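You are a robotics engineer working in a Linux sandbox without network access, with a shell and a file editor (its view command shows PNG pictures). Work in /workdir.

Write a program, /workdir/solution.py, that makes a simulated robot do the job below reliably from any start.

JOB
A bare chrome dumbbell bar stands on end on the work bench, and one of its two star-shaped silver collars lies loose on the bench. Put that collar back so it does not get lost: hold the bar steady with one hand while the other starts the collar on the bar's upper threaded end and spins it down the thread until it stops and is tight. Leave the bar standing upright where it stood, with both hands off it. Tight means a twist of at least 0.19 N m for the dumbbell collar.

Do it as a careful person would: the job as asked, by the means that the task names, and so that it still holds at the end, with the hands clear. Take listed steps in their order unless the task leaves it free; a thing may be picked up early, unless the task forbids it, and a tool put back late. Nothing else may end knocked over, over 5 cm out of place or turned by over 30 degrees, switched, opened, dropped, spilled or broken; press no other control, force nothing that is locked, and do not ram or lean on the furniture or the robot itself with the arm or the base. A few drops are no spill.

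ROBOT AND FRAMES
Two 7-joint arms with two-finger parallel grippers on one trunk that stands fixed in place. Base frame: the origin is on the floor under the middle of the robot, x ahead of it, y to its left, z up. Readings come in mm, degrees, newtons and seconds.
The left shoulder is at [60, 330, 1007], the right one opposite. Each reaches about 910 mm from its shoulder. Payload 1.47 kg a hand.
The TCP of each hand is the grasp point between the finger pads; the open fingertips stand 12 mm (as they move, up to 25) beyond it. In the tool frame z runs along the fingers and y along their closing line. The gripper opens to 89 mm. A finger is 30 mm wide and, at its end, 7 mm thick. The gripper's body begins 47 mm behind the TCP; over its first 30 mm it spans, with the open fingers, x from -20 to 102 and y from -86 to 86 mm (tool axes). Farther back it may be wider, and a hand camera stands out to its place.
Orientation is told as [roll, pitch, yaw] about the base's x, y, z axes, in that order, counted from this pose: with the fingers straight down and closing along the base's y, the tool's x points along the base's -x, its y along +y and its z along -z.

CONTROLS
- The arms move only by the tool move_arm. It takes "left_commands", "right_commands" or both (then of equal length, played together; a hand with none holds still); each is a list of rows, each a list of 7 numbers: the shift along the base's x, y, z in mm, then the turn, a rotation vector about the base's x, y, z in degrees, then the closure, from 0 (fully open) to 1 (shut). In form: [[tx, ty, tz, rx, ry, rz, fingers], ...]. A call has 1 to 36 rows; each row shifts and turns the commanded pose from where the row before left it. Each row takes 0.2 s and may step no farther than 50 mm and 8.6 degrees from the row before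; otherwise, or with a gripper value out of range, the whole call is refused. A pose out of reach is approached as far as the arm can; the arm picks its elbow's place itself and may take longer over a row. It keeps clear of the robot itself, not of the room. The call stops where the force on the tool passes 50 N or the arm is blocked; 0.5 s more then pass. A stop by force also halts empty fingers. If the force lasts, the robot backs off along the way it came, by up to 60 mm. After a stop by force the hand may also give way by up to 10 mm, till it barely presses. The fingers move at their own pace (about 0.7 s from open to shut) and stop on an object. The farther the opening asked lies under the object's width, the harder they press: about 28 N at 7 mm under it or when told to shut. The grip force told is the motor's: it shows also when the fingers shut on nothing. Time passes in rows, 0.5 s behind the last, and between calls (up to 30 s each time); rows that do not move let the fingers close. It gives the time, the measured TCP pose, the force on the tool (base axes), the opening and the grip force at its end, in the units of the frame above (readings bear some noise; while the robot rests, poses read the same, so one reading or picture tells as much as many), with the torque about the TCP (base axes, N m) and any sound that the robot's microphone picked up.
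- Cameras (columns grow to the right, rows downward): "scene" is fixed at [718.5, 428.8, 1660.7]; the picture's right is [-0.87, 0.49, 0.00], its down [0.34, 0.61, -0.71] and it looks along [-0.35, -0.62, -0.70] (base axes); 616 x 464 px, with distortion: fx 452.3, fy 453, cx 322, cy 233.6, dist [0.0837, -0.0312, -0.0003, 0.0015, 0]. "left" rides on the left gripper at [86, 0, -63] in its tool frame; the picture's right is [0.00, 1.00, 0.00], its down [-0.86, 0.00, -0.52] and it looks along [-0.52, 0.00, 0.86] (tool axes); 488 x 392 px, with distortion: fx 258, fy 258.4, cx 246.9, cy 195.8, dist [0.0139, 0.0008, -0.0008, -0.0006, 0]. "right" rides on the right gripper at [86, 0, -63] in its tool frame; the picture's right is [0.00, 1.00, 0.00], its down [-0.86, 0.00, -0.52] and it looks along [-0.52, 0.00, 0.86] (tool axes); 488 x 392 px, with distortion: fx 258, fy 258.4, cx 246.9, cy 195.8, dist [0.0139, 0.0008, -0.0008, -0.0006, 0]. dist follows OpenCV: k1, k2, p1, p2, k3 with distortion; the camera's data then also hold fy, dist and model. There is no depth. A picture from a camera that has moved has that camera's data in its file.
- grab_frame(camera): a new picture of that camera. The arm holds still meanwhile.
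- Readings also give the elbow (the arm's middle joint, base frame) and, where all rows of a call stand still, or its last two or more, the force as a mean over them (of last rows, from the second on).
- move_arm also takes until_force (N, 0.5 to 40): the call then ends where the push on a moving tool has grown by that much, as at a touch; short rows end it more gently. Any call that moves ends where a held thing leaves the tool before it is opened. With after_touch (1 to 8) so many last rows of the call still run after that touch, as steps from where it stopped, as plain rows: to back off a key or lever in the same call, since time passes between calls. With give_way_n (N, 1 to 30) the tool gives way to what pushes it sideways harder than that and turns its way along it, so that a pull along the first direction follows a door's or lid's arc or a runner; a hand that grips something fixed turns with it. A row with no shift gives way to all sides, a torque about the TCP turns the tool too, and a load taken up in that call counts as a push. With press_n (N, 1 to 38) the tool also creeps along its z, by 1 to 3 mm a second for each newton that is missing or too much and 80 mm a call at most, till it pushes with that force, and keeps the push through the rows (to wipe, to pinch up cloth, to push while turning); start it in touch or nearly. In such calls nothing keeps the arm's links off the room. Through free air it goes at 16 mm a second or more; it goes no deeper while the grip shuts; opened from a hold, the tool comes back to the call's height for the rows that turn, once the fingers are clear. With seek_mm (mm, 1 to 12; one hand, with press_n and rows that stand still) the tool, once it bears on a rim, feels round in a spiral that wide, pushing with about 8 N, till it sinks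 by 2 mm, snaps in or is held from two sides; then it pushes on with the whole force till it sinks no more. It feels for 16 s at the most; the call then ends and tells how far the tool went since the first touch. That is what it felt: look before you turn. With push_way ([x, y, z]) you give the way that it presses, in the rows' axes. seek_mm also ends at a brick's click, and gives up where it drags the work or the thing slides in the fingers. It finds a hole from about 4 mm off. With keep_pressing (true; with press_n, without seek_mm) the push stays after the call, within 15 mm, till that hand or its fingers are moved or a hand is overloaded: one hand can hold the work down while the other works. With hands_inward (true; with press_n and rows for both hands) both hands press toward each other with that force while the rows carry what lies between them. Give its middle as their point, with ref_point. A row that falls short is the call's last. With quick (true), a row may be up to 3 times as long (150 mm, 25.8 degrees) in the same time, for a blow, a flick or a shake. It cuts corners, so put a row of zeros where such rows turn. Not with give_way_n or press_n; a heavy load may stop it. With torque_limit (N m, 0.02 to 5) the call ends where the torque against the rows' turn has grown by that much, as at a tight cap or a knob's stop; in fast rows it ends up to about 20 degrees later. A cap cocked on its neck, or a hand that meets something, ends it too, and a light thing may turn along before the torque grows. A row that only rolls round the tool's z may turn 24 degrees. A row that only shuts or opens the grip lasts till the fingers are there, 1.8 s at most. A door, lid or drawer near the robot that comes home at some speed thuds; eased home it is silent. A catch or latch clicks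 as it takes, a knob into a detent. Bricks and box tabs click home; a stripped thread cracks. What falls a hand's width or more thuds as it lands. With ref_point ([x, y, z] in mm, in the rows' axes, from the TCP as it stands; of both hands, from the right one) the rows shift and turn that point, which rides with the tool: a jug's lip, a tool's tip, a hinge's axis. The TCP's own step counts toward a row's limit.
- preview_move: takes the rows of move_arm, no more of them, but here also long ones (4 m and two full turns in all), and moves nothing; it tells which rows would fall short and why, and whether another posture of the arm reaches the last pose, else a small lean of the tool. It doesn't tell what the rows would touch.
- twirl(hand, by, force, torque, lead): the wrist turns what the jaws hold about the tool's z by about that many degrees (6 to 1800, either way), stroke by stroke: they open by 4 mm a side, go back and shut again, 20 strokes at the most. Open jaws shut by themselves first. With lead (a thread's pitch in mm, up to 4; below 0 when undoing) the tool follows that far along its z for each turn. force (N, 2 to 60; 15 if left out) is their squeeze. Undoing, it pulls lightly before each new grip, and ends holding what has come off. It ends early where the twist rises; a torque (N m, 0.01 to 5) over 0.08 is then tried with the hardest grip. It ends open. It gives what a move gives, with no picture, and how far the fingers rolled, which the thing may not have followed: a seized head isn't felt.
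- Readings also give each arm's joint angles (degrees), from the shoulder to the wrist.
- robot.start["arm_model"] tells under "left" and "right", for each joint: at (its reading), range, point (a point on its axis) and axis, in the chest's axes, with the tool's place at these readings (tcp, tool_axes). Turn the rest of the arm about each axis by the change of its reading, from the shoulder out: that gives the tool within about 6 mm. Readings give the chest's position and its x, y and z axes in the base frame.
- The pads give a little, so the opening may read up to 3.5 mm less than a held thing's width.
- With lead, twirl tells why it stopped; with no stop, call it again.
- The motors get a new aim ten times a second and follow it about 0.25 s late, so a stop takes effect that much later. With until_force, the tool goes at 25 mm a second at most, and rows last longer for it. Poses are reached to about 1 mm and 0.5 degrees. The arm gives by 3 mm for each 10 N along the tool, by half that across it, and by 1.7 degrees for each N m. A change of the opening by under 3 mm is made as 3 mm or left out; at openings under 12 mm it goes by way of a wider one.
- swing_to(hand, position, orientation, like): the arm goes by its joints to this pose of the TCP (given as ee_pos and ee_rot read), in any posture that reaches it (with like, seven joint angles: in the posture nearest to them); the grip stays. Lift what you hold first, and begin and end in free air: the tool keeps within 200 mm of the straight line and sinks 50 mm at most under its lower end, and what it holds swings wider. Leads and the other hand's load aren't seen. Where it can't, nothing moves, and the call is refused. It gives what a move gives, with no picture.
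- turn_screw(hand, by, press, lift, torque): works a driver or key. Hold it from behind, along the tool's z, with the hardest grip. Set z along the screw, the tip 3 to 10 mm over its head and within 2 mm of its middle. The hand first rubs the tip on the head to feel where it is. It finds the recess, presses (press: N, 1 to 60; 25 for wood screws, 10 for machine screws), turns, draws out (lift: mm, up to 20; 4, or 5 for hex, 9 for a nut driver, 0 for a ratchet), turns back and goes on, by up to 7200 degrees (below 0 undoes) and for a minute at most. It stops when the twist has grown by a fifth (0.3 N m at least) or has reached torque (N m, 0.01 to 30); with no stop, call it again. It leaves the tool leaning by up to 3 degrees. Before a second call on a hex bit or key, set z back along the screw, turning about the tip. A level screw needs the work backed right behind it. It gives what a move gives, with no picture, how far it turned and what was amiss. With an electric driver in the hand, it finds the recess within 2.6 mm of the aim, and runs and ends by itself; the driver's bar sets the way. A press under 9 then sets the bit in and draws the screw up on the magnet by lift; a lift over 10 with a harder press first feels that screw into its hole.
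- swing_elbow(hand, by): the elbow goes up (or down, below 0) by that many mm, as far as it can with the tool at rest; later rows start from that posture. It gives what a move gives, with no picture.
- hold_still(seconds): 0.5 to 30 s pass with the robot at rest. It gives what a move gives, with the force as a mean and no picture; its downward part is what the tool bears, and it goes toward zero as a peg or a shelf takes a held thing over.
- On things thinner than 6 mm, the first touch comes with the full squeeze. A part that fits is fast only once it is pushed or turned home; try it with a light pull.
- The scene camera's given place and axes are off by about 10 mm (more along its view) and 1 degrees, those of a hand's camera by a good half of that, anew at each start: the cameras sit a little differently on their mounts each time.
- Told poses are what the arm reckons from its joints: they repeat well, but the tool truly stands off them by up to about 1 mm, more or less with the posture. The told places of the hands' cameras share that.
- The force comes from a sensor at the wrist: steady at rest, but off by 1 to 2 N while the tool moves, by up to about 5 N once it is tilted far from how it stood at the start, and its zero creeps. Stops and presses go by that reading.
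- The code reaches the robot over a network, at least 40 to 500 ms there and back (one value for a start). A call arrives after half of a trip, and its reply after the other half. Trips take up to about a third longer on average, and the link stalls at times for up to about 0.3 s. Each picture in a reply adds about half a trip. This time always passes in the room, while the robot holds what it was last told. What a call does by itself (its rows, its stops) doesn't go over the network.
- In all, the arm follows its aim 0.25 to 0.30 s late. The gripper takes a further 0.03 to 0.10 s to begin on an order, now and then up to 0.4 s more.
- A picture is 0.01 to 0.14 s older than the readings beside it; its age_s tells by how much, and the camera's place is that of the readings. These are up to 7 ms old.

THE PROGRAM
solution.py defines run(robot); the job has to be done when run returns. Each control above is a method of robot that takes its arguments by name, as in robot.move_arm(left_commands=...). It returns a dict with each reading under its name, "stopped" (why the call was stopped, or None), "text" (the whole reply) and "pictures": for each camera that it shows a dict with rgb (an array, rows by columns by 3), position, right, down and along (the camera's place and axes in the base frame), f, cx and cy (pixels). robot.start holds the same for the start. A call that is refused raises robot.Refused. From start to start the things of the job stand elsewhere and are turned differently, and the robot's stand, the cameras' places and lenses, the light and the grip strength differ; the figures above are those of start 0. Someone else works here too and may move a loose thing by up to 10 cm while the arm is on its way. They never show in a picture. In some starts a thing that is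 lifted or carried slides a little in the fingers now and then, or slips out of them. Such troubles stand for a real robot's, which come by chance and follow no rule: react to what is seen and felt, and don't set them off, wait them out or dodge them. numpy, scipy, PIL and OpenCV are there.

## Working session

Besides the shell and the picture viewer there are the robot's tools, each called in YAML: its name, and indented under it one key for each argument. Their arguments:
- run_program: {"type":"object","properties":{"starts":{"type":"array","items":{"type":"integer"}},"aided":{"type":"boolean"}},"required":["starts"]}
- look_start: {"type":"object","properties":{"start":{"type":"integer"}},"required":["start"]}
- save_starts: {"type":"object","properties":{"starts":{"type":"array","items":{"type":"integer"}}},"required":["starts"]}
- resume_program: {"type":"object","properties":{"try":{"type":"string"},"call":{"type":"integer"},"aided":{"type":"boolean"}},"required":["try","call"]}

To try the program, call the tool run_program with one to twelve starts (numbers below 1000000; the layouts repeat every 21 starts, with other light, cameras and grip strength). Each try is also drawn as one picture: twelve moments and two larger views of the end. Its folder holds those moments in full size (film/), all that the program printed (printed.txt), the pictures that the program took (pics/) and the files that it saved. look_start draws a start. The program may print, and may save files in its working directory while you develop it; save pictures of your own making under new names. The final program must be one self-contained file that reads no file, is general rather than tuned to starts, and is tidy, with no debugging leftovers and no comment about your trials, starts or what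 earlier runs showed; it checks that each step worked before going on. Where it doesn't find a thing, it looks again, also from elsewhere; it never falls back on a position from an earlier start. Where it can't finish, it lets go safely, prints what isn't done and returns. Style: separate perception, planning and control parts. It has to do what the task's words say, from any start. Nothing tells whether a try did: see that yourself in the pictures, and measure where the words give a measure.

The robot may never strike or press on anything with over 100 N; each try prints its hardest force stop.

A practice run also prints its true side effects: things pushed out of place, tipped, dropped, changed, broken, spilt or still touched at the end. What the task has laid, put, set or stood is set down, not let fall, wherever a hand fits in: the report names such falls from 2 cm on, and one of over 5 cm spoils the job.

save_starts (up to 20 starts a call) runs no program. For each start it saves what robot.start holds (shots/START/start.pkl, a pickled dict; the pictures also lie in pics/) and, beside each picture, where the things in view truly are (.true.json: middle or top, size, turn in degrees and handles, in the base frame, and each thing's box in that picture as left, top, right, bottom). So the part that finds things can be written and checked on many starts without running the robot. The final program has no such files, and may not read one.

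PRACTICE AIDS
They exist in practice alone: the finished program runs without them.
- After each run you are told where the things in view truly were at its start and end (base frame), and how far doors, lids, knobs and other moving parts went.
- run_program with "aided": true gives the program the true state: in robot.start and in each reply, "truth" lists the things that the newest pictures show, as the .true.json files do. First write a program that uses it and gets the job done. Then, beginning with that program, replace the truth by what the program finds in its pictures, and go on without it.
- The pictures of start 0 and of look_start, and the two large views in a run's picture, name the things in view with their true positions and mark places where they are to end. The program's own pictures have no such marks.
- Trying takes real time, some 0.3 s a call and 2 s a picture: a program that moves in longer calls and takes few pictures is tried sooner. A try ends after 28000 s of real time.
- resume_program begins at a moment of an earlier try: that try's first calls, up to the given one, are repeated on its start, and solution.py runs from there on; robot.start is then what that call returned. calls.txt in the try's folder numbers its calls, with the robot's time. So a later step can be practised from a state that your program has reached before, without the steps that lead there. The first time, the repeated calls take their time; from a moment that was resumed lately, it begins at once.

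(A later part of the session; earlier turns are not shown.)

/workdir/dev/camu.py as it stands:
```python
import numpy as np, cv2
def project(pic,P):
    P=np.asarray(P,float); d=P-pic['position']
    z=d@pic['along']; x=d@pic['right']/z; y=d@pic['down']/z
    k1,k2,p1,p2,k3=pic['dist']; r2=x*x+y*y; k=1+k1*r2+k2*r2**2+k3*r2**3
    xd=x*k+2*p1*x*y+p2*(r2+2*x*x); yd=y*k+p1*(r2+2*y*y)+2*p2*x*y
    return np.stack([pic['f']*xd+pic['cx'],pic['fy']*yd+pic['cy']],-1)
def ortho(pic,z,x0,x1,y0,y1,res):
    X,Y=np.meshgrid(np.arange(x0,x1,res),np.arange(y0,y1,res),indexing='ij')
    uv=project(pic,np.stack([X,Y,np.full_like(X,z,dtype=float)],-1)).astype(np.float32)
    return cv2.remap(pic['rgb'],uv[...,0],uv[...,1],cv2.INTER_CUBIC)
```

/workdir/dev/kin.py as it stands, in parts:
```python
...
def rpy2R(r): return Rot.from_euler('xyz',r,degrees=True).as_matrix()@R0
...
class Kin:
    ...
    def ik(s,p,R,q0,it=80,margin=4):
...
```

View /workdir/start0/pics/000_scene.png

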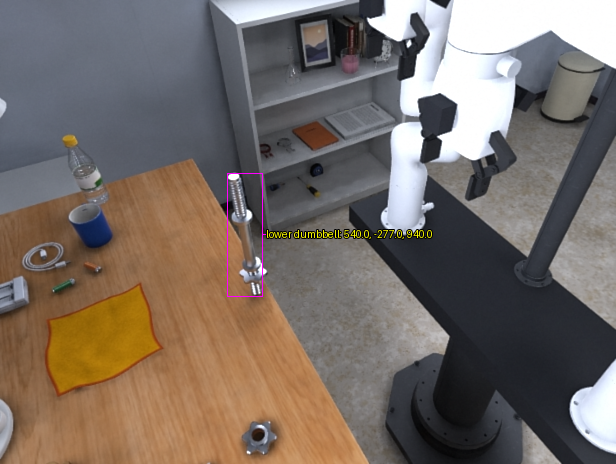

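View /workdir/dev/hleft.png

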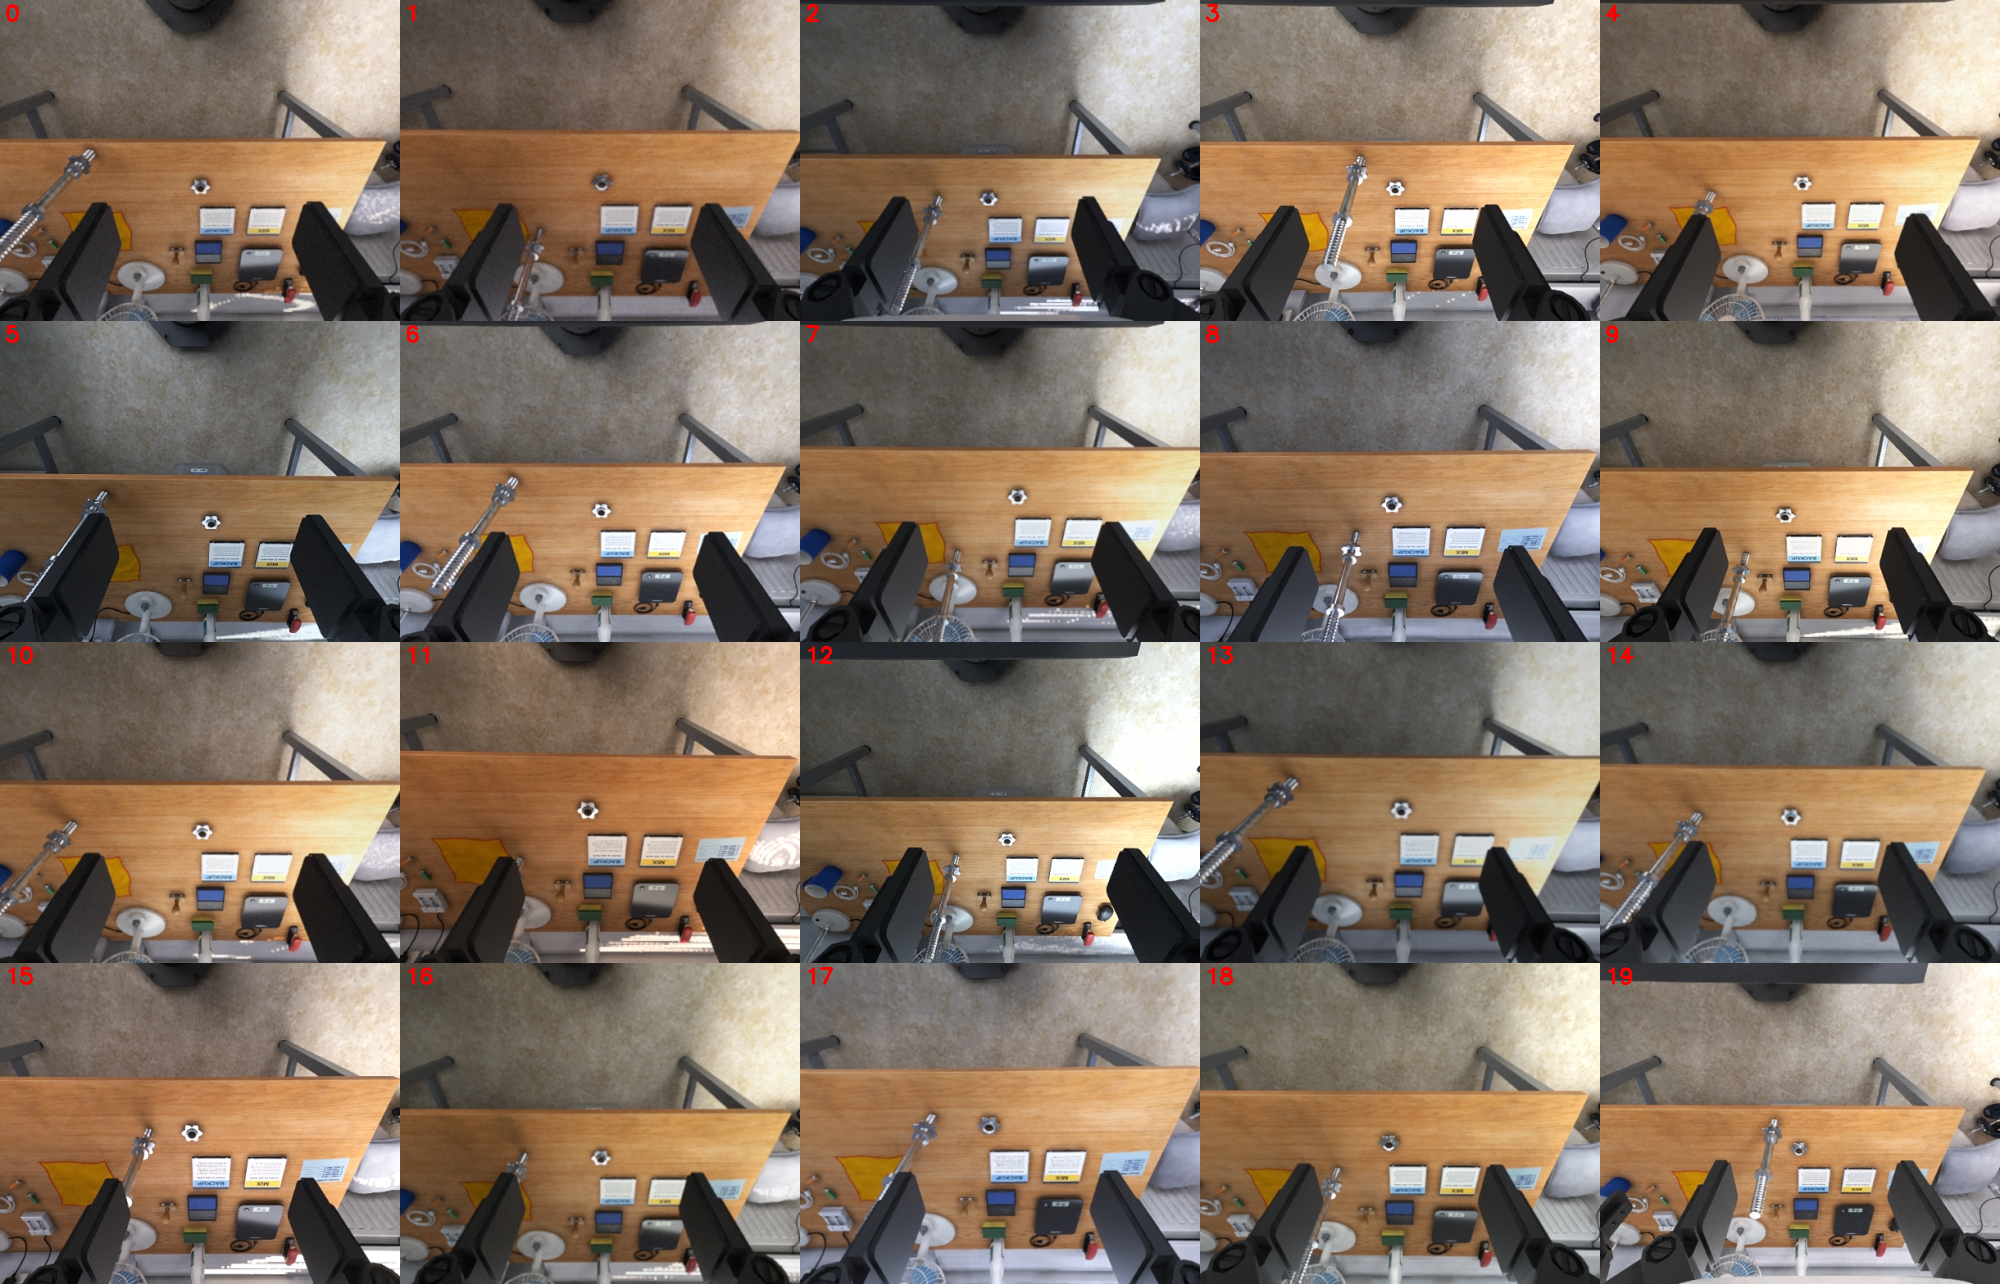

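View /workdir/dev/sc0.png

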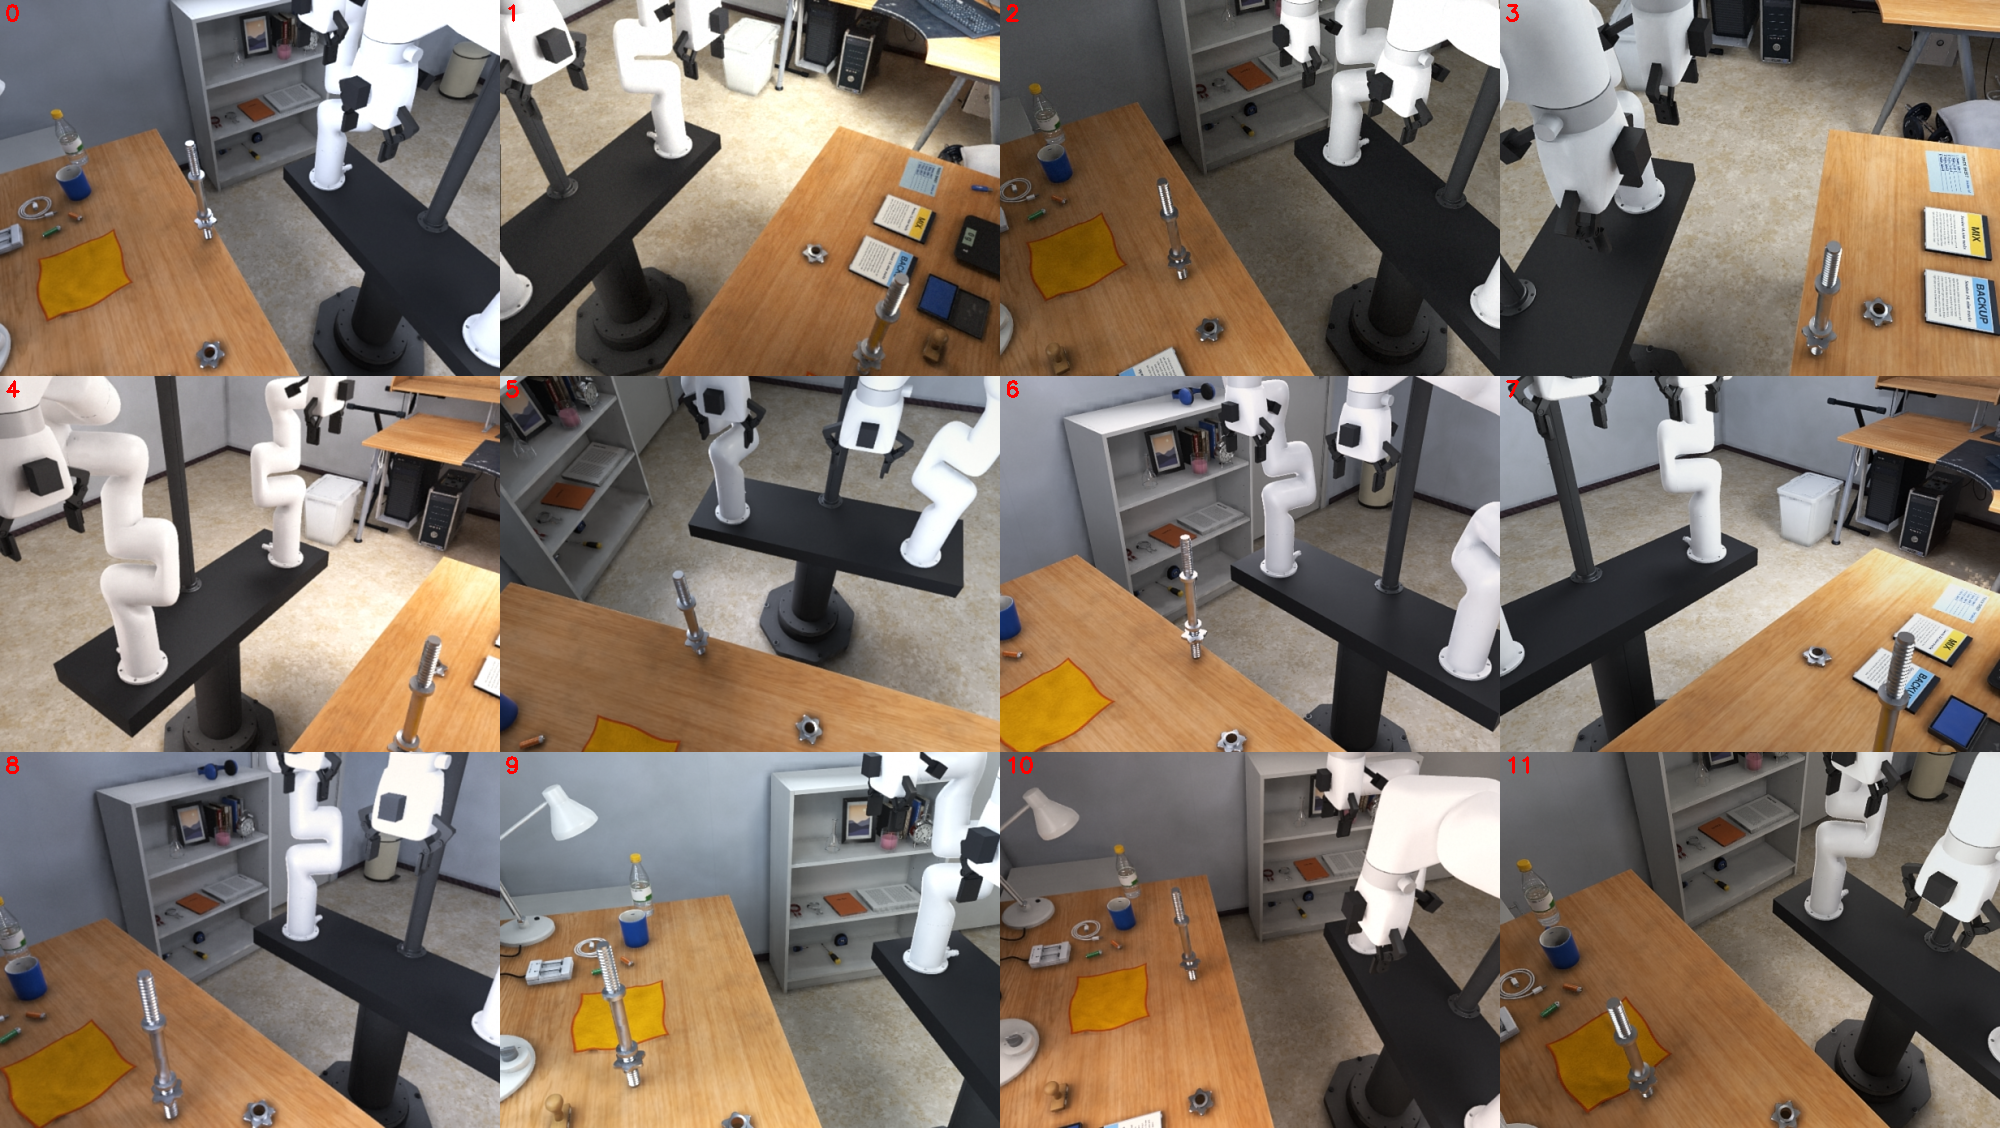

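```bash
cd /workdir && cat > dev/f1.py <<'E'
import cv2,numpy as np,pickle
ims=[]
for s,h in((7,'left'),(2,'right')):
    p=pickle.load(open(f'shots/{s}/start.pkl','rb'))['pictures'][h]
    im=p['rgb'][200:,:,::-1]
    im=(255*(im/255.)**0.55).astype(np.uint8)
    ims.append(cv2.resize(im,None,fx=3.5,fy=3.5,interpolation=cv2.INTER_CUBIC))
cv2.imwrite('dev/z.png',np.vstack(ims))
import sys
sys.path.insert(0,'dev')
from kin import *
for s in range(8):
    st=pickle.load(open(f'shots/{s}/start.pkl','rb'))
    for h in('left','right'):
        p=st['pictures'][h];R=rpy2R(st[h+'_ee_rot'])
        print(s,h,(R.T@(np.array(p['position'])-st[h+'_ee_pos'])).round(1),(R.T@p['along']).round(3),(R.T@p['right']).round(3),p['f'],p['fy'],p['cx'],p['cy'],p['dist'],st[h+'_finger_gap'],p['rgb'].shape)
E
python dev/f1.py; cat runs/013_start19/printed.txt | cut -c1-230
```

```text
0 left [ 85.9  -0.3 -62.4] [-0.516  0.002  0.856] [ 0.002  1.    -0.002] 258.0 258.4 246.9 195.8 [ 0.0139  0.0008 -0.0008 -0.0006  0.    ] 88.8 (392, 488, 3)
0 right [ 87.9  -0.1 -62.9] [-0.516  0.003  0.856] [ 0.001  1.    -0.003] 258.0 258.4 246.9 195.8 [ 0.0139  0.0008 -0.0008 -0.0006  0.    ] 88.8 (392, 488, 3)
1 left [ 86.    0.  -62.4] [-0.516 -0.     0.857] [-0.001  1.    -0.   ] 258.0 258.4 246.9 195.8 [ 0.0139  0.0008 -0.0008 -0.0006  0.    ] 88.8 (392, 488, 3)
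1 right [ 86.2  -1.6 -62.8] [-0.516 -0.001  0.857] [-0.     1.     0.001] 258.0 258.4 246.9 195.8 [ 0.0139  0.0008 -0.0008 -0.0006  0.    ] 88.8 (392, 488, 3)
2 left [ 86.5  -0.3 -62.1] [-0.519  0.     0.855] [-0.  1. -0.] 258.0 258.4 246.9 195.8 [ 0.0139  0.0008 -0.0008 -0.0006  0.    ] 88.8 (392, 488, 3)
2 right [ 86.1   2.3 -62.6] [-0.519  0.001  0.855] [-0.     1.    -0.001] 258.0 258.4 246.9 195.8 [ 0.0139  0.0008 -0.0008 -0.0006  0.    ] 88.8 (392, 488, 3)
3 left [ 86.1  -0.2 -62.5] [-0.517 -0.001  0.856] [0.    1.    0.001] 258.0 258.4 246.9 195.8 [ 0.0139  0.0008 -0.0008 -0.0006  0.    ] 88.8 (392, 488, 3)
3 right [ 87.3  -1.5 -62.9] [-0.518 -0.001  0.855] [-0.     1.     0.001] 258.0 258.4 246.9 195.8 [ 0.0139  0.0008 -0.0008 -0.0006  0.    ] 88.8 (392, 488, 3)
4 left [ 86.3   0.3 -62.8] [-0.517  0.001  0.856] [-0.001  1.    -0.001] 258.0 258.4 246.9 195.8 [ 0.0139  0.0008 -0.0008 -0.0006  0.    ] 88.8 (392, 488, 3)
4 right [ 85.4  -1.2 -62.6] [-0.518 -0.     0.855] [-0.001  1.    -0.   ] 258.0 258.4 246.9 195.8 [ 0.0139  0.0008 -0.0008 -0.0006  0.    ] 88.8 (392, 488, 3)
5 left [ 88.8  -0.3 -61.1] [-0.516 -0.     0.857] [-0.001  1.     0.   ] 258.0 258.4 246.9 195.8 [ 0.0139  0.0008 -0.0008 -0.0006  0.    ] 88.8 (392, 488, 3)
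5 right [ 87.3   1.4 -62.7] [-0.516 -0.001  0.856] [-0.001  1.    -0.   ] 258.0 258.4 246.9 195.8 [ 0.0139  0.0008 -0.0008 -0.0006  0.    ] 88.8 (392, 488, 3)
6 left [ 85.8   0.2 -62.4] [-0.518 -0.     0.856] [-0.001  1.    -0.   ] 258.0 258.4 246.9 195.8 [ 0.0139  0.0008 -0.0008 -0.0006  0.    ] 88.8 (392, 488, 3)
6 right [ 86.8  -1.8 -62.8] [-0.518 -0.     0.855] [-0.  1. -0.] 258.0 258.4 246.9 195.8 [ 0.0139  0.0008 -0.0008 -0.0006  0.    ] 88.8 (392, 488, 3)
7 left [ 86.4  -0.1 -62.3] [-0.518 -0.001  0.856] [-0.     1.     0.001] 258.0 258.4 246.9 195.8 [ 0.0139  0.0008 -0.0008 -0.0006  0.    ] 88.9 (392, 488, 3)
7 right [ 85.    1.1 -62.7] [-0.517 -0.001  0.856] [-0.     1.     0.001] 258.0 258.4 246.9 195.8 [ 0.0139  0.0008 -0.0008 -0.0006  0.    ] 88.9 (392, 488, 3)
up         t=52.5 r p=[554.0, 69.0, 980.1] rot=[62.7, -90.0, -17.7] F=[-0.4, 0.1, 0.2] T=[-0.02, -0.02, -0.03] gap=30.0 g=0.0 q=[52.8, 39.2, -21.8, 125.7, -9.4, -75.2, -163.7]
    truth [('ell', [554.0, 69.0, 940.0], 155.0, 0), ('lar', [521.0, 219.0, 1150.0], 0.0, 0)]
flange     t=57.9 r p=[554.1, 68.9, 994.2] rot=[121.5, -90.0, -76.6] F=[0.3, -0.1, -1.0] T=[-0.03, -0.04, 0.0] gap=30.0 g=0.1 q=[53.1, 36.9, -22.3, 126.4, -10.1, -73.7, -163.7]
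   STOPPED stopped in row 22 (right hand): the force on the tool changed by as much as was asked; the commanded pose now lies on the row's line, as far along as 
grip       t=59.0 r p=[553.8, 68.9, 993.3] rot=[153.4, -90.0, -108.7] F=[-0.3, -0.2, 0.1] T=[-0.04, -0.07, -0.04] gap=23.7 g=25.1 q=[53.2, 37.0, -22.3, 126.4, -10.0, -73.8, -163.8]
slide      t=67.2 r p=[693.8, -71.8, 993.3] rot=[55.8, -89.7, -10.8] F=[-0.8, 0.4, -13.4] T=[0.03, 0.04, -0.07] gap=23.7 g=25.2 q=[29.0, 48.7, -28.3, 103.0, -34.2, -75.0, -144.8]
    truth [('ell', [694.0, -71.0, 940.0], 154.0, 1), ('lar', [521.0, 219.0, 1150.0], 0.0, 0)]
set        t=68.5 r p=[693.7, -71.7, 993.3] rot=[55.3, -89.7, -10.3] F=[-1.0, 0.0, -7.8] T=[-0.05, 0.14, 0.0] gap=23.7 g=25.8 q=[29.0, 48.8, -28.3, 102.9, -34.2, -75.1, -144.8]
    truth [('ell', [694.0, -71.0, 940.0], 155.0, 1), ('lar', [521.0, 219.0, 1150.0], 0.0, 0)]
open       t=70.4 r p=[693.8, -71.6, 993.3] rot=[77.8, -89.7, -32.8] F=[-0.5, 0.4, -2.6] T=[0.06, -0.06, 0.01] gap=28.8 g=0.1 q=[28.9, 48.9, -28.2, 102.8, -34.2, -75.1, -144.8]
    truth [('ell', [695.0, -73.0, 940.0], 155.0, 1), ('lar', [521.0, 219.0, 1150.0], 0.0, 0)]
grip       t=72.5 r p=[693.5, -71.7, 993.1] rot=[59.4, -89.7, -14.3] F=[-1.2, 0.2, 0.1] T=[-0.01, 0.0, -0.04] gap=23.7 g=25.1 q=[29.0, 48.9, -28.3, 102.8, -34.2, -75.1, -144.8]
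    truth [('ell', [693.0, -72.0, 940.0], 155.0, 0), ('lar', [521.0, 219.0, 1150.0], 0.0, 0)]
slide      t=80.4 r p=[593.6, -172.6, 993.4] rot=[-171.4, -89.8, -143.7] F=[0.2, 0.5, -11.9] T=[0.05, -0.08, -0.04] gap=23.2 g=24.4 q=[27.5, 39.4, -35.5, 128.5, -42.2, -92.7, -152.5]
    truth [('ell', [594.0, -172.0, 940.0], 154.0, 0), ('lar', [521.0, 219.0, 1150.0], 0.0, 0)]
set        t=81.9 r p=[593.5, -172.1, 993.4] rot=[-139.8, -89.9, -175.2] F=[0.2, 0.2, -1.8] T=[-0.04, 0.01, -0.04] gap=23.2 g=24.4 q=[27.5, 39.4, -35.5, 128.5, -42.2, -92.6, -152.5]
open       t=84.5 r p=[593.7, -172.1, 993.5] rot=[-134.9, -89.9, 179.8] F=[-0.3, 0.0, 0.0] T=[-0.02, -0.03, -0.02] gap=29.3 g=0.0 q=[27.5, 39.3, -35.5, 128.4, -42.3, -92.5, -152.5]
    truth [('ell', [594.0, -171.0, 940.0], 154.0, 0), ('lar', [521.0, 219.0, 1150.0], 0.0, 0)]
grip       t=86.5 r p=[592.5, -172.4, 989.8] rot=[-128.7, -89.9, 173.7] F=[0.1, -0.7, 0.1] T=[0.0, -0.06, -0.02] gap=23.7 g=25.3 q=[27.4, 39.8, -35.3, 128.5, -42.0, -93.0, -152.8]
slide      t=94.4 r p=[693.4, -72.1, 990.6] rot=[-12.0, -89.8, 57.1] F=[-0.9, -0.6, -12.7] T=[-0.16, 0.07, -0.04] gap=23.2 g=24.8 q=[28.7, 48.9, -27.8, 103.0, -34.3, -75.2, -145.6]
    truth [('ell', [692.0, -73.0, 940.0], 150.0, 4), ('lar', [521.0, 219.0, 1150.0], 0.0, 0)]
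set        t=95.9 r p=[693.5, -72.2, 990.6] rot=[-7.2, -89.8, 52.3] F=[-1.2, -0.5, -4.7] T=[-0.18, 0.2, -0.03] gap=23.2 g=24.8 q=[28.7, 49.0, -27.8, 102.9, -34.3, -75.2, -145.5]
open       t=97.7 r p=[693.6, -72.1, 990.6] rot=[-6.0, -89.8, 51.0] F=[-0.1, 0.2, -0.1] T=[0.0, -0.05, -0.01] gap=28.8 g=0.1 q=[28.7, 49.0, -27.8, 102.9, -34.3, -75.1, -145.5]
    truth [('ell', [680.0, -86.0, 940.0], 150.0, 2), ('lar', [521.0, 219.0, 1150.0], 0.0, 0)]
grip       t=99.7 r p=[693.5, -72.0, 987.5] rot=[155.9, -90.0, -110.9] F=[-0.3, -0.1, 1.8] T=[0.08, -0.08, -0.01] gap=22.8 g=24.8 q=[28.5, 49.7, -27.5, 102.6, -33.8, -75.7, -145.8]
    truth [('ell', [687.0, -79.0, 940.0], 150.0, 1), ('lar', [521.0, 219.0, 1150.0], 0.0, 0)]
slide      t=107.6 r p=[593.2, -172.7, 988.5] rot=[173.7, -89.7, -128.8] F=[0.5, 0.9, -12.1] T=[0.2, -0.25, -0.04] gap=22.8 g=24.6 q=[26.9, 40.1, -34.7, 128.5, -41.9, -93.2, -153.0]
    truth [('ell', [590.0, -175.0, 940.0], 150.0, 6), ('lar', [521.0, 219.0, 1150.0], 0.0, 0)]
set        t=109.3 r p=[593.4, -172.4, 988.7] rot=[150.7, -89.8, -105.8] F=[-0.1, 0.1, -6.3] T=[0.02, -0.1, -0.01] gap=22.8 g=25.3 q=[26.9, 40.0, -34.7, 128.3, -42.0, -93.0, -152.8]
   STOPPED stopped in row 4 (right hand): the force on the tool changed by as much as was asked; the commanded pose now lies on the row's line, as far along as t
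    truth [('ell', [591.0, -175.0, 940.0], 150.0, 6), ('lar', [521.0, 219.0, 1150.0], 0.0, 0)]
open       t=111.3 r p=[593.2, -172.7, 988.9] rot=[140.8, -89.9, -95.8] F=[-0.8, -0.7, 1.2] T=[-0.03, 0.02, 0.0] gap=28.4 g=0.1 q=[26.9, 40.0, -34.8, 128.3, -42.2, -92.9, -152.8]
    truth [('ell', [582.0, -183.0, 939.0], 150.0, 9), ('lar', [521.0, 219.0, 1150.0], 0.0, 0)]
grip       t=113.5 r p=[592.7, -172.1, 987.4] rot=[161.1, -89.6, -116.0] F=[-0.6, -0.1, 0.2] T=[0.1, -0.13, -0.06] gap=20.0 g=24.1 q=[26.8, 40.3, -34.5, 128.3, -41.8, -93.4, -153.0]
    truth [('ell', [582.0, -183.0, 939.0], 149.0, 9), ('lar', [521.0, 219.0, 1150.0], 0.0, 0)]
```

View /workdir/dev/z.png

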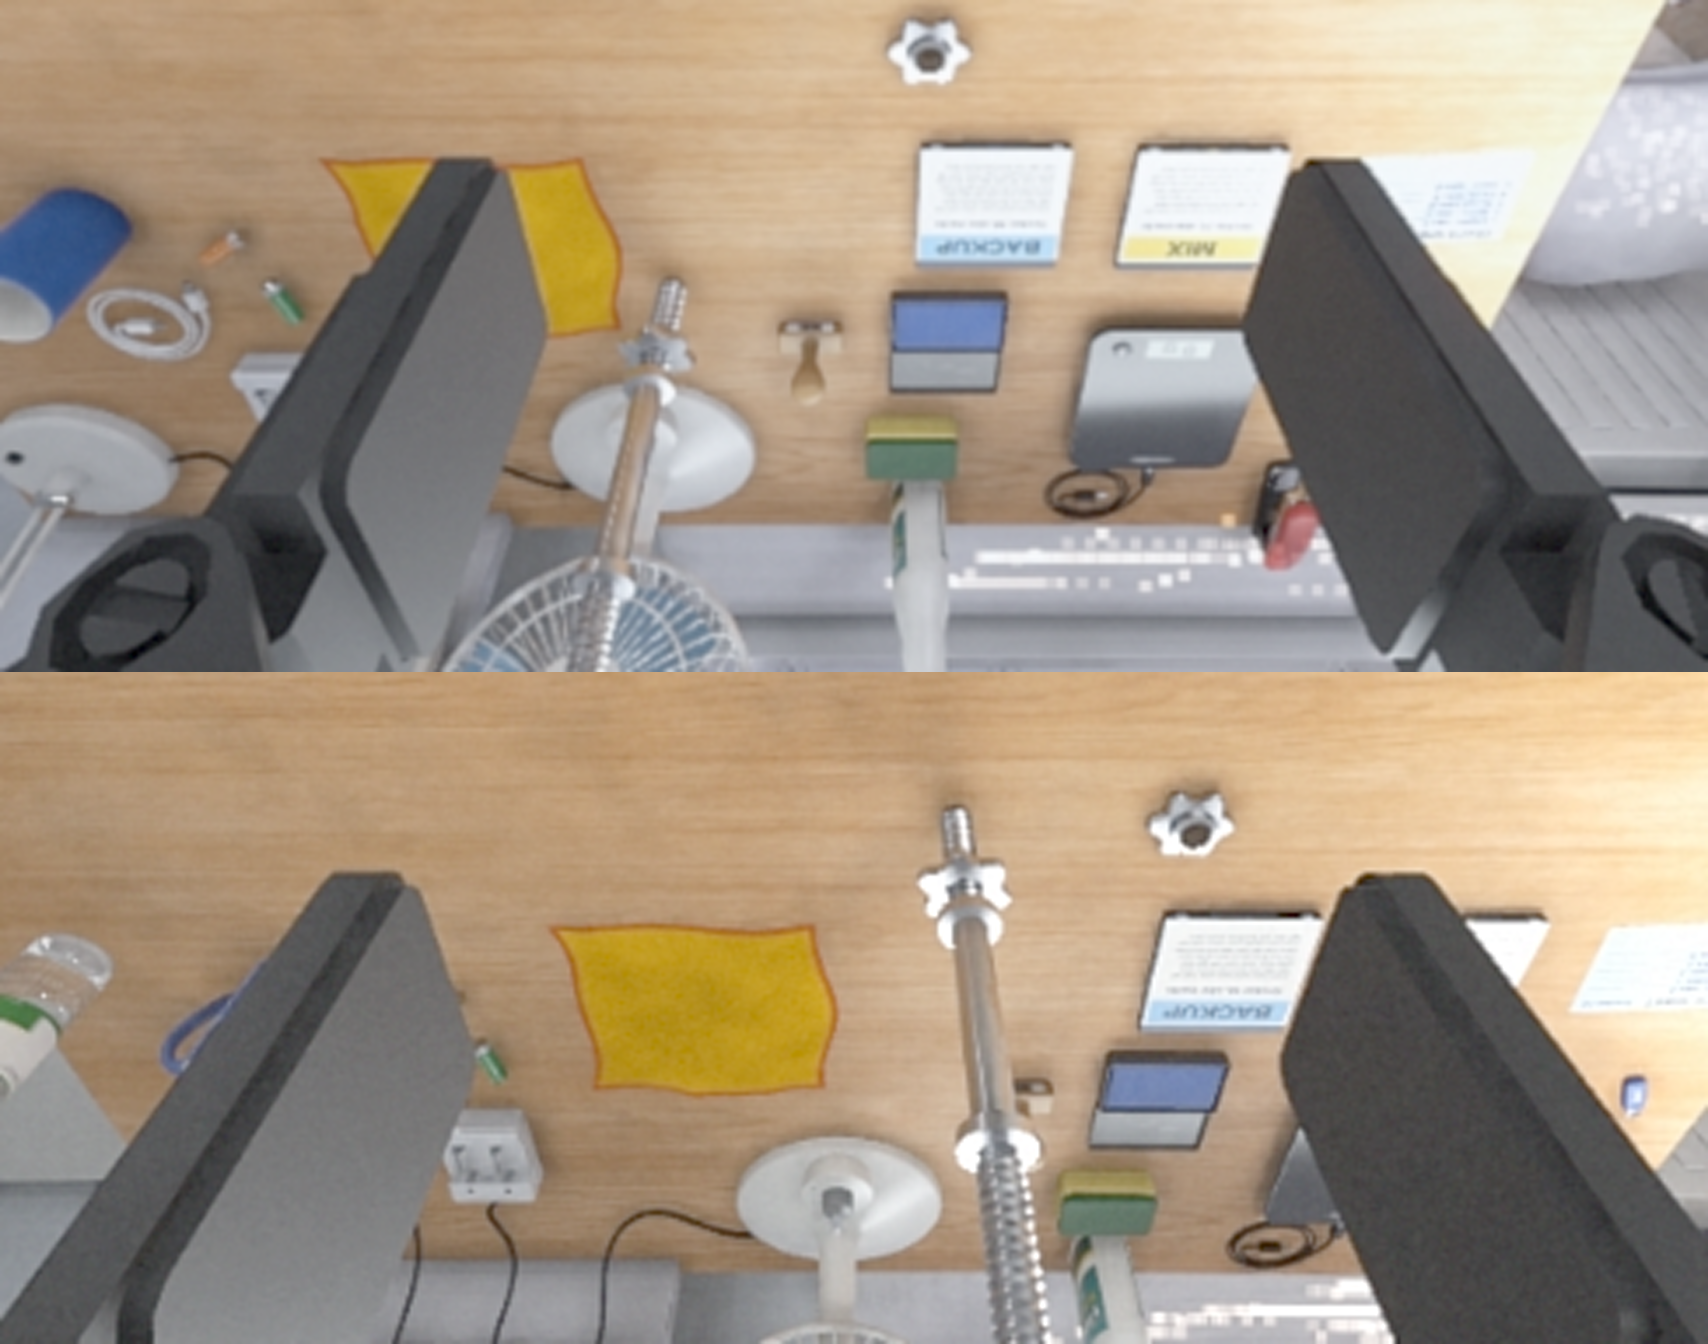

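```bash
cd /workdir && cat > dev/k2.py <<'E'
import sys; sys.path.insert(0,'dev')
from lib import *
st=pickle.load(open('shots/0/start.pkl','rb'))
K=Kin(st,'right'); print(K.rng.T)
print(K.pt); print(K.ax)
rs=np.random.RandomState(0)
def level(yaw):
    z=np.array([np.cos(np.radians(yaw)),np.sin(np.radians(yaw)),0]); x=np.array([0,0,1.])
    return np.column_stack([x,np.cross(z,x),z])
def sols(p,R,n=14):
    out=[]
    for i in range(n):
        q0=np.array([np.degrees(np.arctan2(p[1]+330,p[0]-60))-20,30,0,90,rs.uniform(-170,170),rs.uniform(-80,150),rs.uniform(-170,170)])
        q,e=K.ik(p,R,q0,it=60,margin=6)
        if e<0.5 and abs(q[2])<70: out.append(q)
    return out
for b in [(540,-277),(912,-58),(716,-126),(554,69),(610,225),(490,100),(691,-298)]:
    rad=np.degrees(np.arctan2(b[1]+330,b[0]-60))
    for off in (0,17,40,65):
        S=sols(np.array([*b,993.]),level(rad+off))
        keep=[]
        for q in sorted(S,key=lambda q:abs(q[2])):
            if all(abs(q[4]-k[4])>60 for k in keep): keep.append(q)
        print(b,round(rad),off,[list(map(int,k)) for k in keep])
E
python dev/k2.py
```

```text
[[-175. -116. -175.   -3. -175.  -95. -175.]
 [ 175.  118.  175.  181.  175.  178.  175.]]
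[[  60.1 -330.  1007.1]
 [  60.1 -330.  1007.1]
 [ -13.5 -436.4 1270. ]
 [  20.5 -403.5 1292.8]
 [ 196.1 -249.9 1555.2]
 [ 196.1 -249.9 1555.2]
 [ 251.6 -198.  1458.2]]
[[ 0.    0.    1.  ]
 [-0.82  0.57  0.  ]
 [-0.25 -0.36  0.9 ]
 [-0.72  0.69  0.08]
 [ 0.59  0.55  0.58]
 [-0.68  0.73  0.  ]
 [-0.    0.   -1.  ]]
(540, -277) 6 0 []
(540, -277) 6 17 [[1, -12, -6, 158, 146, 59, -162], [-24, 23, 14, 154, -34, -84, -3]]
(540, -277) 6 40 [[-12, -1, -6, 148, 110, 76, -149], [-60, 37, 37, 137, -78, -66, 5]]
(540, -277) 6 65 [[-21, 14, -3, 128, 85, 94, -142], [-29, 43, 6, 106, -97, -89, 30]]
(912, -58) 18 0 []
(912, -58) 18 17 [[21, 68, -14, 39, 138, 28, -128]]
(912, -58) 18 40 []
(912, -58) 18 65 []
(716, -126) 17 0 [[14, 40, 4, 115, 0, -65, -2]]
(716, -126) 17 17 [[11, 43, -7, 109, -30, -67, 17], [-44, 42, 63, 111, 147, 33, 169]]
(716, -126) 17 40 [[-2, 55, 0, 80, -67, -70, 39], [8, 28, -7, 106, 118, 68, -139]]
(716, -126) 17 65 [[-27, 50, 36, 82, 71, 69, -124], [35, 63, -63, 85, 137, 117, -114]]
(554, 69) 39 0 [[23, 35, 17, 127, 0, -72, -10]]
(554, 69) 39 17 [[30, 13, 1, 127, 149, 54, -161], [35, 37, -9, 121, -29, -74, 15]]
(554, 69) 39 40 [[11, 47, 6, 99, -68, -71, 29], [14, 20, 8, 118, 115, 66, -145]]
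(554, 69) 39 65 [[15, 81, 0, 26, -90, -87, 72], [5, 36, 14, 96, 85, 82, -131]]
(610, 225) 45 0 [[51, 53, -9, 89, 0, -52, 7]]
(610, 225) 45 17 [[41, 37, 0, 90, 147, 42, -154], [26, 57, 14, 82, -37, -49, 13]]
(610, 225) 45 40 [[39, 44, -9, 81, 118, 63, -130]]
(610, 225) 45 65 [[30, 69, -8, 39, 100, 85, -109]]
(490, 100) 45 0 [[40, 31, 4, 133, 0, -75, -2]]
(490, 100) 45 17 [[42, 8, -5, 133, 149, 56, -161], [8, 36, 27, 130, -32, -68, -5]]
(490, 100) 45 40 [[27, 16, 0, 124, 116, 70, -145], [31, 44, -11, 105, -61, -82, 30]]
(490, 100) 45 65 [[17, 31, 4, 102, 89, 87, -134]]
(691, -298) 3 0 [[-16, 36, 22, 128, 0, -72, -13]]
(691, -298) 3 17 [[-18, 36, 10, 123, -31, -69, 4], [-15, 12, 11, 127, 149, 53, -163]]
(691, -298) 3 40 [[-10, 20, -3, 119, 117, 70, -143], [-30, 47, 14, 100, -71, -67, 26]]
(691, -298) 3 65 [[-22, 76, 8, 36, -96, -85, 67], [-65, 56, 64, 99, 54, 54, -123]]
```

```bash
cd /workdir && cat > dev/k3.py <<'E'
import sys; sys.path.insert(0,'dev')
from lib import *
st=pickle.load(open('shots/0/start.pkl','rb'))
K={h:Kin(st,h) for h in('left','right')}
print(K['left'].ax, st['arm_model']['left'].keys())
U=np.array([0,0,1.])
def unit(v): return np.array(v,float)/np.linalg.norm(v)
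def aim(h,C,T,roll=0):
    C=np.array(C,float); d=unit(np.array(T)-C); sh=K[h].pt[0]
    hint=U+unit((C-sh)*[1,1,0]); up=unit(hint-d*(hint@d)); up=Rot.from_rotvec(d*np.radians(roll)).apply(up)
    a=np.radians(12); z=d*np.cos(a)+up*np.sin(a); x=up*np.cos(a)-d*np.sin(a)
    R=np.column_stack([x,np.cross(z,x),z]); return C-R@[86,0,-63],R
for h,L,T in(('right',[((450,-130,1420),-40),((340,-280,1380),50),((420,-450,1420),0)],(720,-100,850)),('left',[((450,120,1420),40),((340,230,1380),-50),((450,400,1420),0)],(720,0,800))):
    for C,r in L:
        p,R=aim(h,C,T,r)
        az=np.degrees(np.arctan2(p[1]-K[h].pt[0][1],p[0]-60))*(1 if h=='right' else -1)
        q,e=K[h].ik(p,R,[az,-20,0,90,10,70,0]); print(h,C,p,q,round(e,2))
def level(yaw,pitch=0):
    z=np.array([np.cos(np.radians(yaw)),np.sin(np.radians(yaw)),0]); x=U
    c,s=np.cos(np.radians(pitch)),np.sin(np.radians(pitch)); z,x=z*c-x*s,x*c+z*s
    return np.column_stack([x,np.cross(z,x),z])
k=K['right']
for b in [(540,-277),(480,-300),(912,-58),(554,69)]:
    rad=np.degrees(np.arctan2(b[1]+330,b[0]-60))
    for off in (17,35):
      q=[rad-10,10,0,120,125,60,-145]
      for back,z,pitch in((0,993,0),(0,915,0),(100,975,0),(160,975,0),(220,975,0),(160,1100,15),(160,1250,30)):
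        R=level(rad+off,pitch); p=np.array([*b,z])-level(rad+off)[:,2]*back
        q,e=k.ik(p,R,q); print(b,off,back,z,list(map(int,q)),round(e,1))
E
python dev/k3.py
```

```text
[[ 0.    0.   -1.  ]
 [ 0.64  0.76  0.  ]
 [ 0.1  -0.08 -0.99]
 [ 0.72  0.7   0.01]
 [-0.64  0.66 -0.39]
 [ 0.72  0.69 -0.  ]
 [-0.    0.    1.  ]] dict_keys(['at', 'range', 'point', 'axis', 'slides', 'tcp', 'tool_axes'])
right (450, -130, 1420) [ 454.45 -188.46 1330.96] [ 25.25 -23.96  -4.61  92.25   0.29  78.06 -43.7 ] 0.0
right (340, -280, 1380) [ 333.58 -214.45 1296.17] [  4.07 -58.12  10.04 123.27   7.28  68.89  52.37] 0.01
right (420, -450, 1420) [ 388.97 -408.87 1326.67] [ -6.9  -35.25 -20.34 103.16  30.56  86.74 -22.52] 0.0
left (450, 120, 1420) [ 458.35  169.55 1325.98] [ 29.13 -23.04  -9.02  92.86   7.22  76.47 -48.94] 0.0
left (340, 230, 1380) [ 324.68  168.71 1294.13] [ 12.22 -55.78  11.45 122.39   5.66  67.98  53.21] 0.0
left (450, 400, 1420) [ 413.72  364.89 1326.11] [  0.75 -32.54 -19.76 101.47  30.35  85.63 -22.67] 0.0
(540, -277) 17 0 993 [-4, -12, 0, 158, 146, 60, -162] 0.0
(540, -277) 17 0 915 [-5, 4, -2, 158, 147, 75, -170] 0.0
(540, -277) 17 100 975 [-12, -28, -8, 174, 130, 64, -158] 0.0
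(540, -277) 17 160 975 [-11, -49, -29, 177, 105, 52, -150] 72.1
(540, -277) 17 220 975 [-102, 114, -171, 171, -171, -91, -139] 80.0
(540, -277) 17 160 1100 [-86, 114, -171, 141, -171, -91, -159] 80.0
(540, -277) 17 160 1250 [-141, 58, -171, 124, -171, -60, -171] 80.0
(540, -277) 35 0 993 [-10, -4, -6, 151, 117, 72, -151] 0.0
(540, -277) 35 0 915 [-11, 11, -7, 149, 119, 81, -162] 0.0
(540, -277) 35 100 975 [-20, -8, -16, 158, 99, 82, -151] 0.0
(540, -277) 35 160 975 [-27, -9, -23, 159, 86, 87, -151] 0.0
(540, -277) 35 220 975 [-34, -7, -30, 157, 74, 94, -151] 0.0
(540, -277) 35 160 1100 [-29, -38, -13, 153, 72, 72, -112] 0.0
(540, -277) 35 160 1250 [-31, -37, -6, 124, 54, 81, -81] 0.0
(480, -300) 17 0 993 [-8, -26, -2, 169, 142, 58, -159] 0.0
(480, -300) 17 0 915 [-11, -3, -2, 169, 143, 78, -171] 2.5
(480, -300) 17 100 975 [37, -66, 171, 177, 171, -26, -26] 80.0
(480, -300) 17 160 975 [89, -26, 171, 150, 171, -91, 0] 80.0
(480, -300) 17 220 975 [78, -27, 171, 153, 171, -91, -2] 80.0
(480, -300) 17 160 1100 [171, 79, 145, 153, 171, -38, 139] 80.0
(480, -300) 17 160 1250 [171, 50, 161, 111, 171, -66, 151] 80.0
(480, -300) 35 0 993 [-15, -15, -9, 162, 111, 74, -150] 0.0
(480, -300) 35 0 915 [-15, 4, -11, 159, 113, 84, -164] 0.0
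(480, -300) 35 100 975 [-28, -17, -23, 166, 87, 83, -150] 0.0
(480, -300) 35 160 975 [-35, -16, -31, 165, 72, 90, -150] 0.0
(480, -300) 35 220 975 [-41, -11, -39, 160, 60, 98, -151] 0.0
(480, -300) 35 160 1100 [-40, -47, -17, 157, 62, 81, -109] 0.0
(480, -300) 35 160 1250 [-39, -45, -10, 128, 52, 90, -82] 0.0
(912, -58) 17 0 993 [17, 68, -3, 38, 131, 25, -131] 0.0
(912, -58) 17 0 915 [16, 76, -2, 35, 137, 28, -139] 0.0
(912, -58) 17 100 975 [3, 43, 9, 84, 141, 40, -155] 0.0
(912, -58) 17 160 975 [0, 33, 9, 100, 142, 47, -158] 0.0
(912, -58) 17 220 975 [-4, 24, 9, 114, 140, 53, -158] 0.0
(912, -58) 17 160 1100 [0, 22, 15, 90, 104, 18, -116] 0.0
(912, -58) 17 160 1250 [7, 21, 2, 71, 35, 35, -43] 0.0
(912, -58) 35 0 993 [17, 89, -74, 16, 167, 51, -94] 5.1
(912, -58) 35 0 915 [12, 96, -72, 6, 171, 47, -101] 13.3
(912, -58) 35 100 975 [-171, 103, -108, 1, 103, -91, -171] 80.0
(912, -58) 35 160 975 [-171, 56, -98, 1, 126, -91, -171] 80.0
(912, -58) 35 220 975 [-171, 93, -46, 1, 171, -91, -171] 80.0
(912, -58) 35 160 1100 [-171, 114, -71, 1, 149, -91, -171] 80.0
(912, -58) 35 160 1250 [-171, 114, -74, 1, 146, -91, -171] 80.0
(554, 69) 17 0 993 [30, 13, 0, 127, 149, 54, -161] 0.0
(554, 69) 17 0 915 [30, 23, 0, 127, 151, 64, -167] 0.0
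(554, 69) 17 100 975 [26, 1, -2, 146, 143, 63, -161] 0.0
(554, 69) 17 160 975 [22, -6, -5, 156, 137, 66, -160] 0.0
(554, 69) 17 220 975 [18, -15, -10, 165, 127, 68, -158] 0.0
(554, 69) 17 160 1100 [27, -27, 0, 145, 109, 29, -120] 0.0
(554, 69) 17 160 1250 [27, -30, -1, 125, 43, 37, -53] 0.0
(554, 69) 35 0 993 [26, 18, -2, 121, 123, 65, -146] 0.0
(554, 69) 35 0 915 [25, 28, -2, 120, 125, 71, -154] 0.0
(554, 69) 35 100 975 [19, 12, -7, 134, 114, 76, -148] 0.0
(554, 69) 35 160 975 [14, 8, -11, 139, 107, 81, -148] 0.0
(554, 69) 35 220 975 [9, 6, -16, 142, 98, 86, -148] 0.0
(554, 69) 35 160 1100 [17, -12, -8, 132, 87, 60, -116] 0.0
(554, 69) 35 160 1250 [15, -15, -4, 108, 57, 64, -78] 0.0
```

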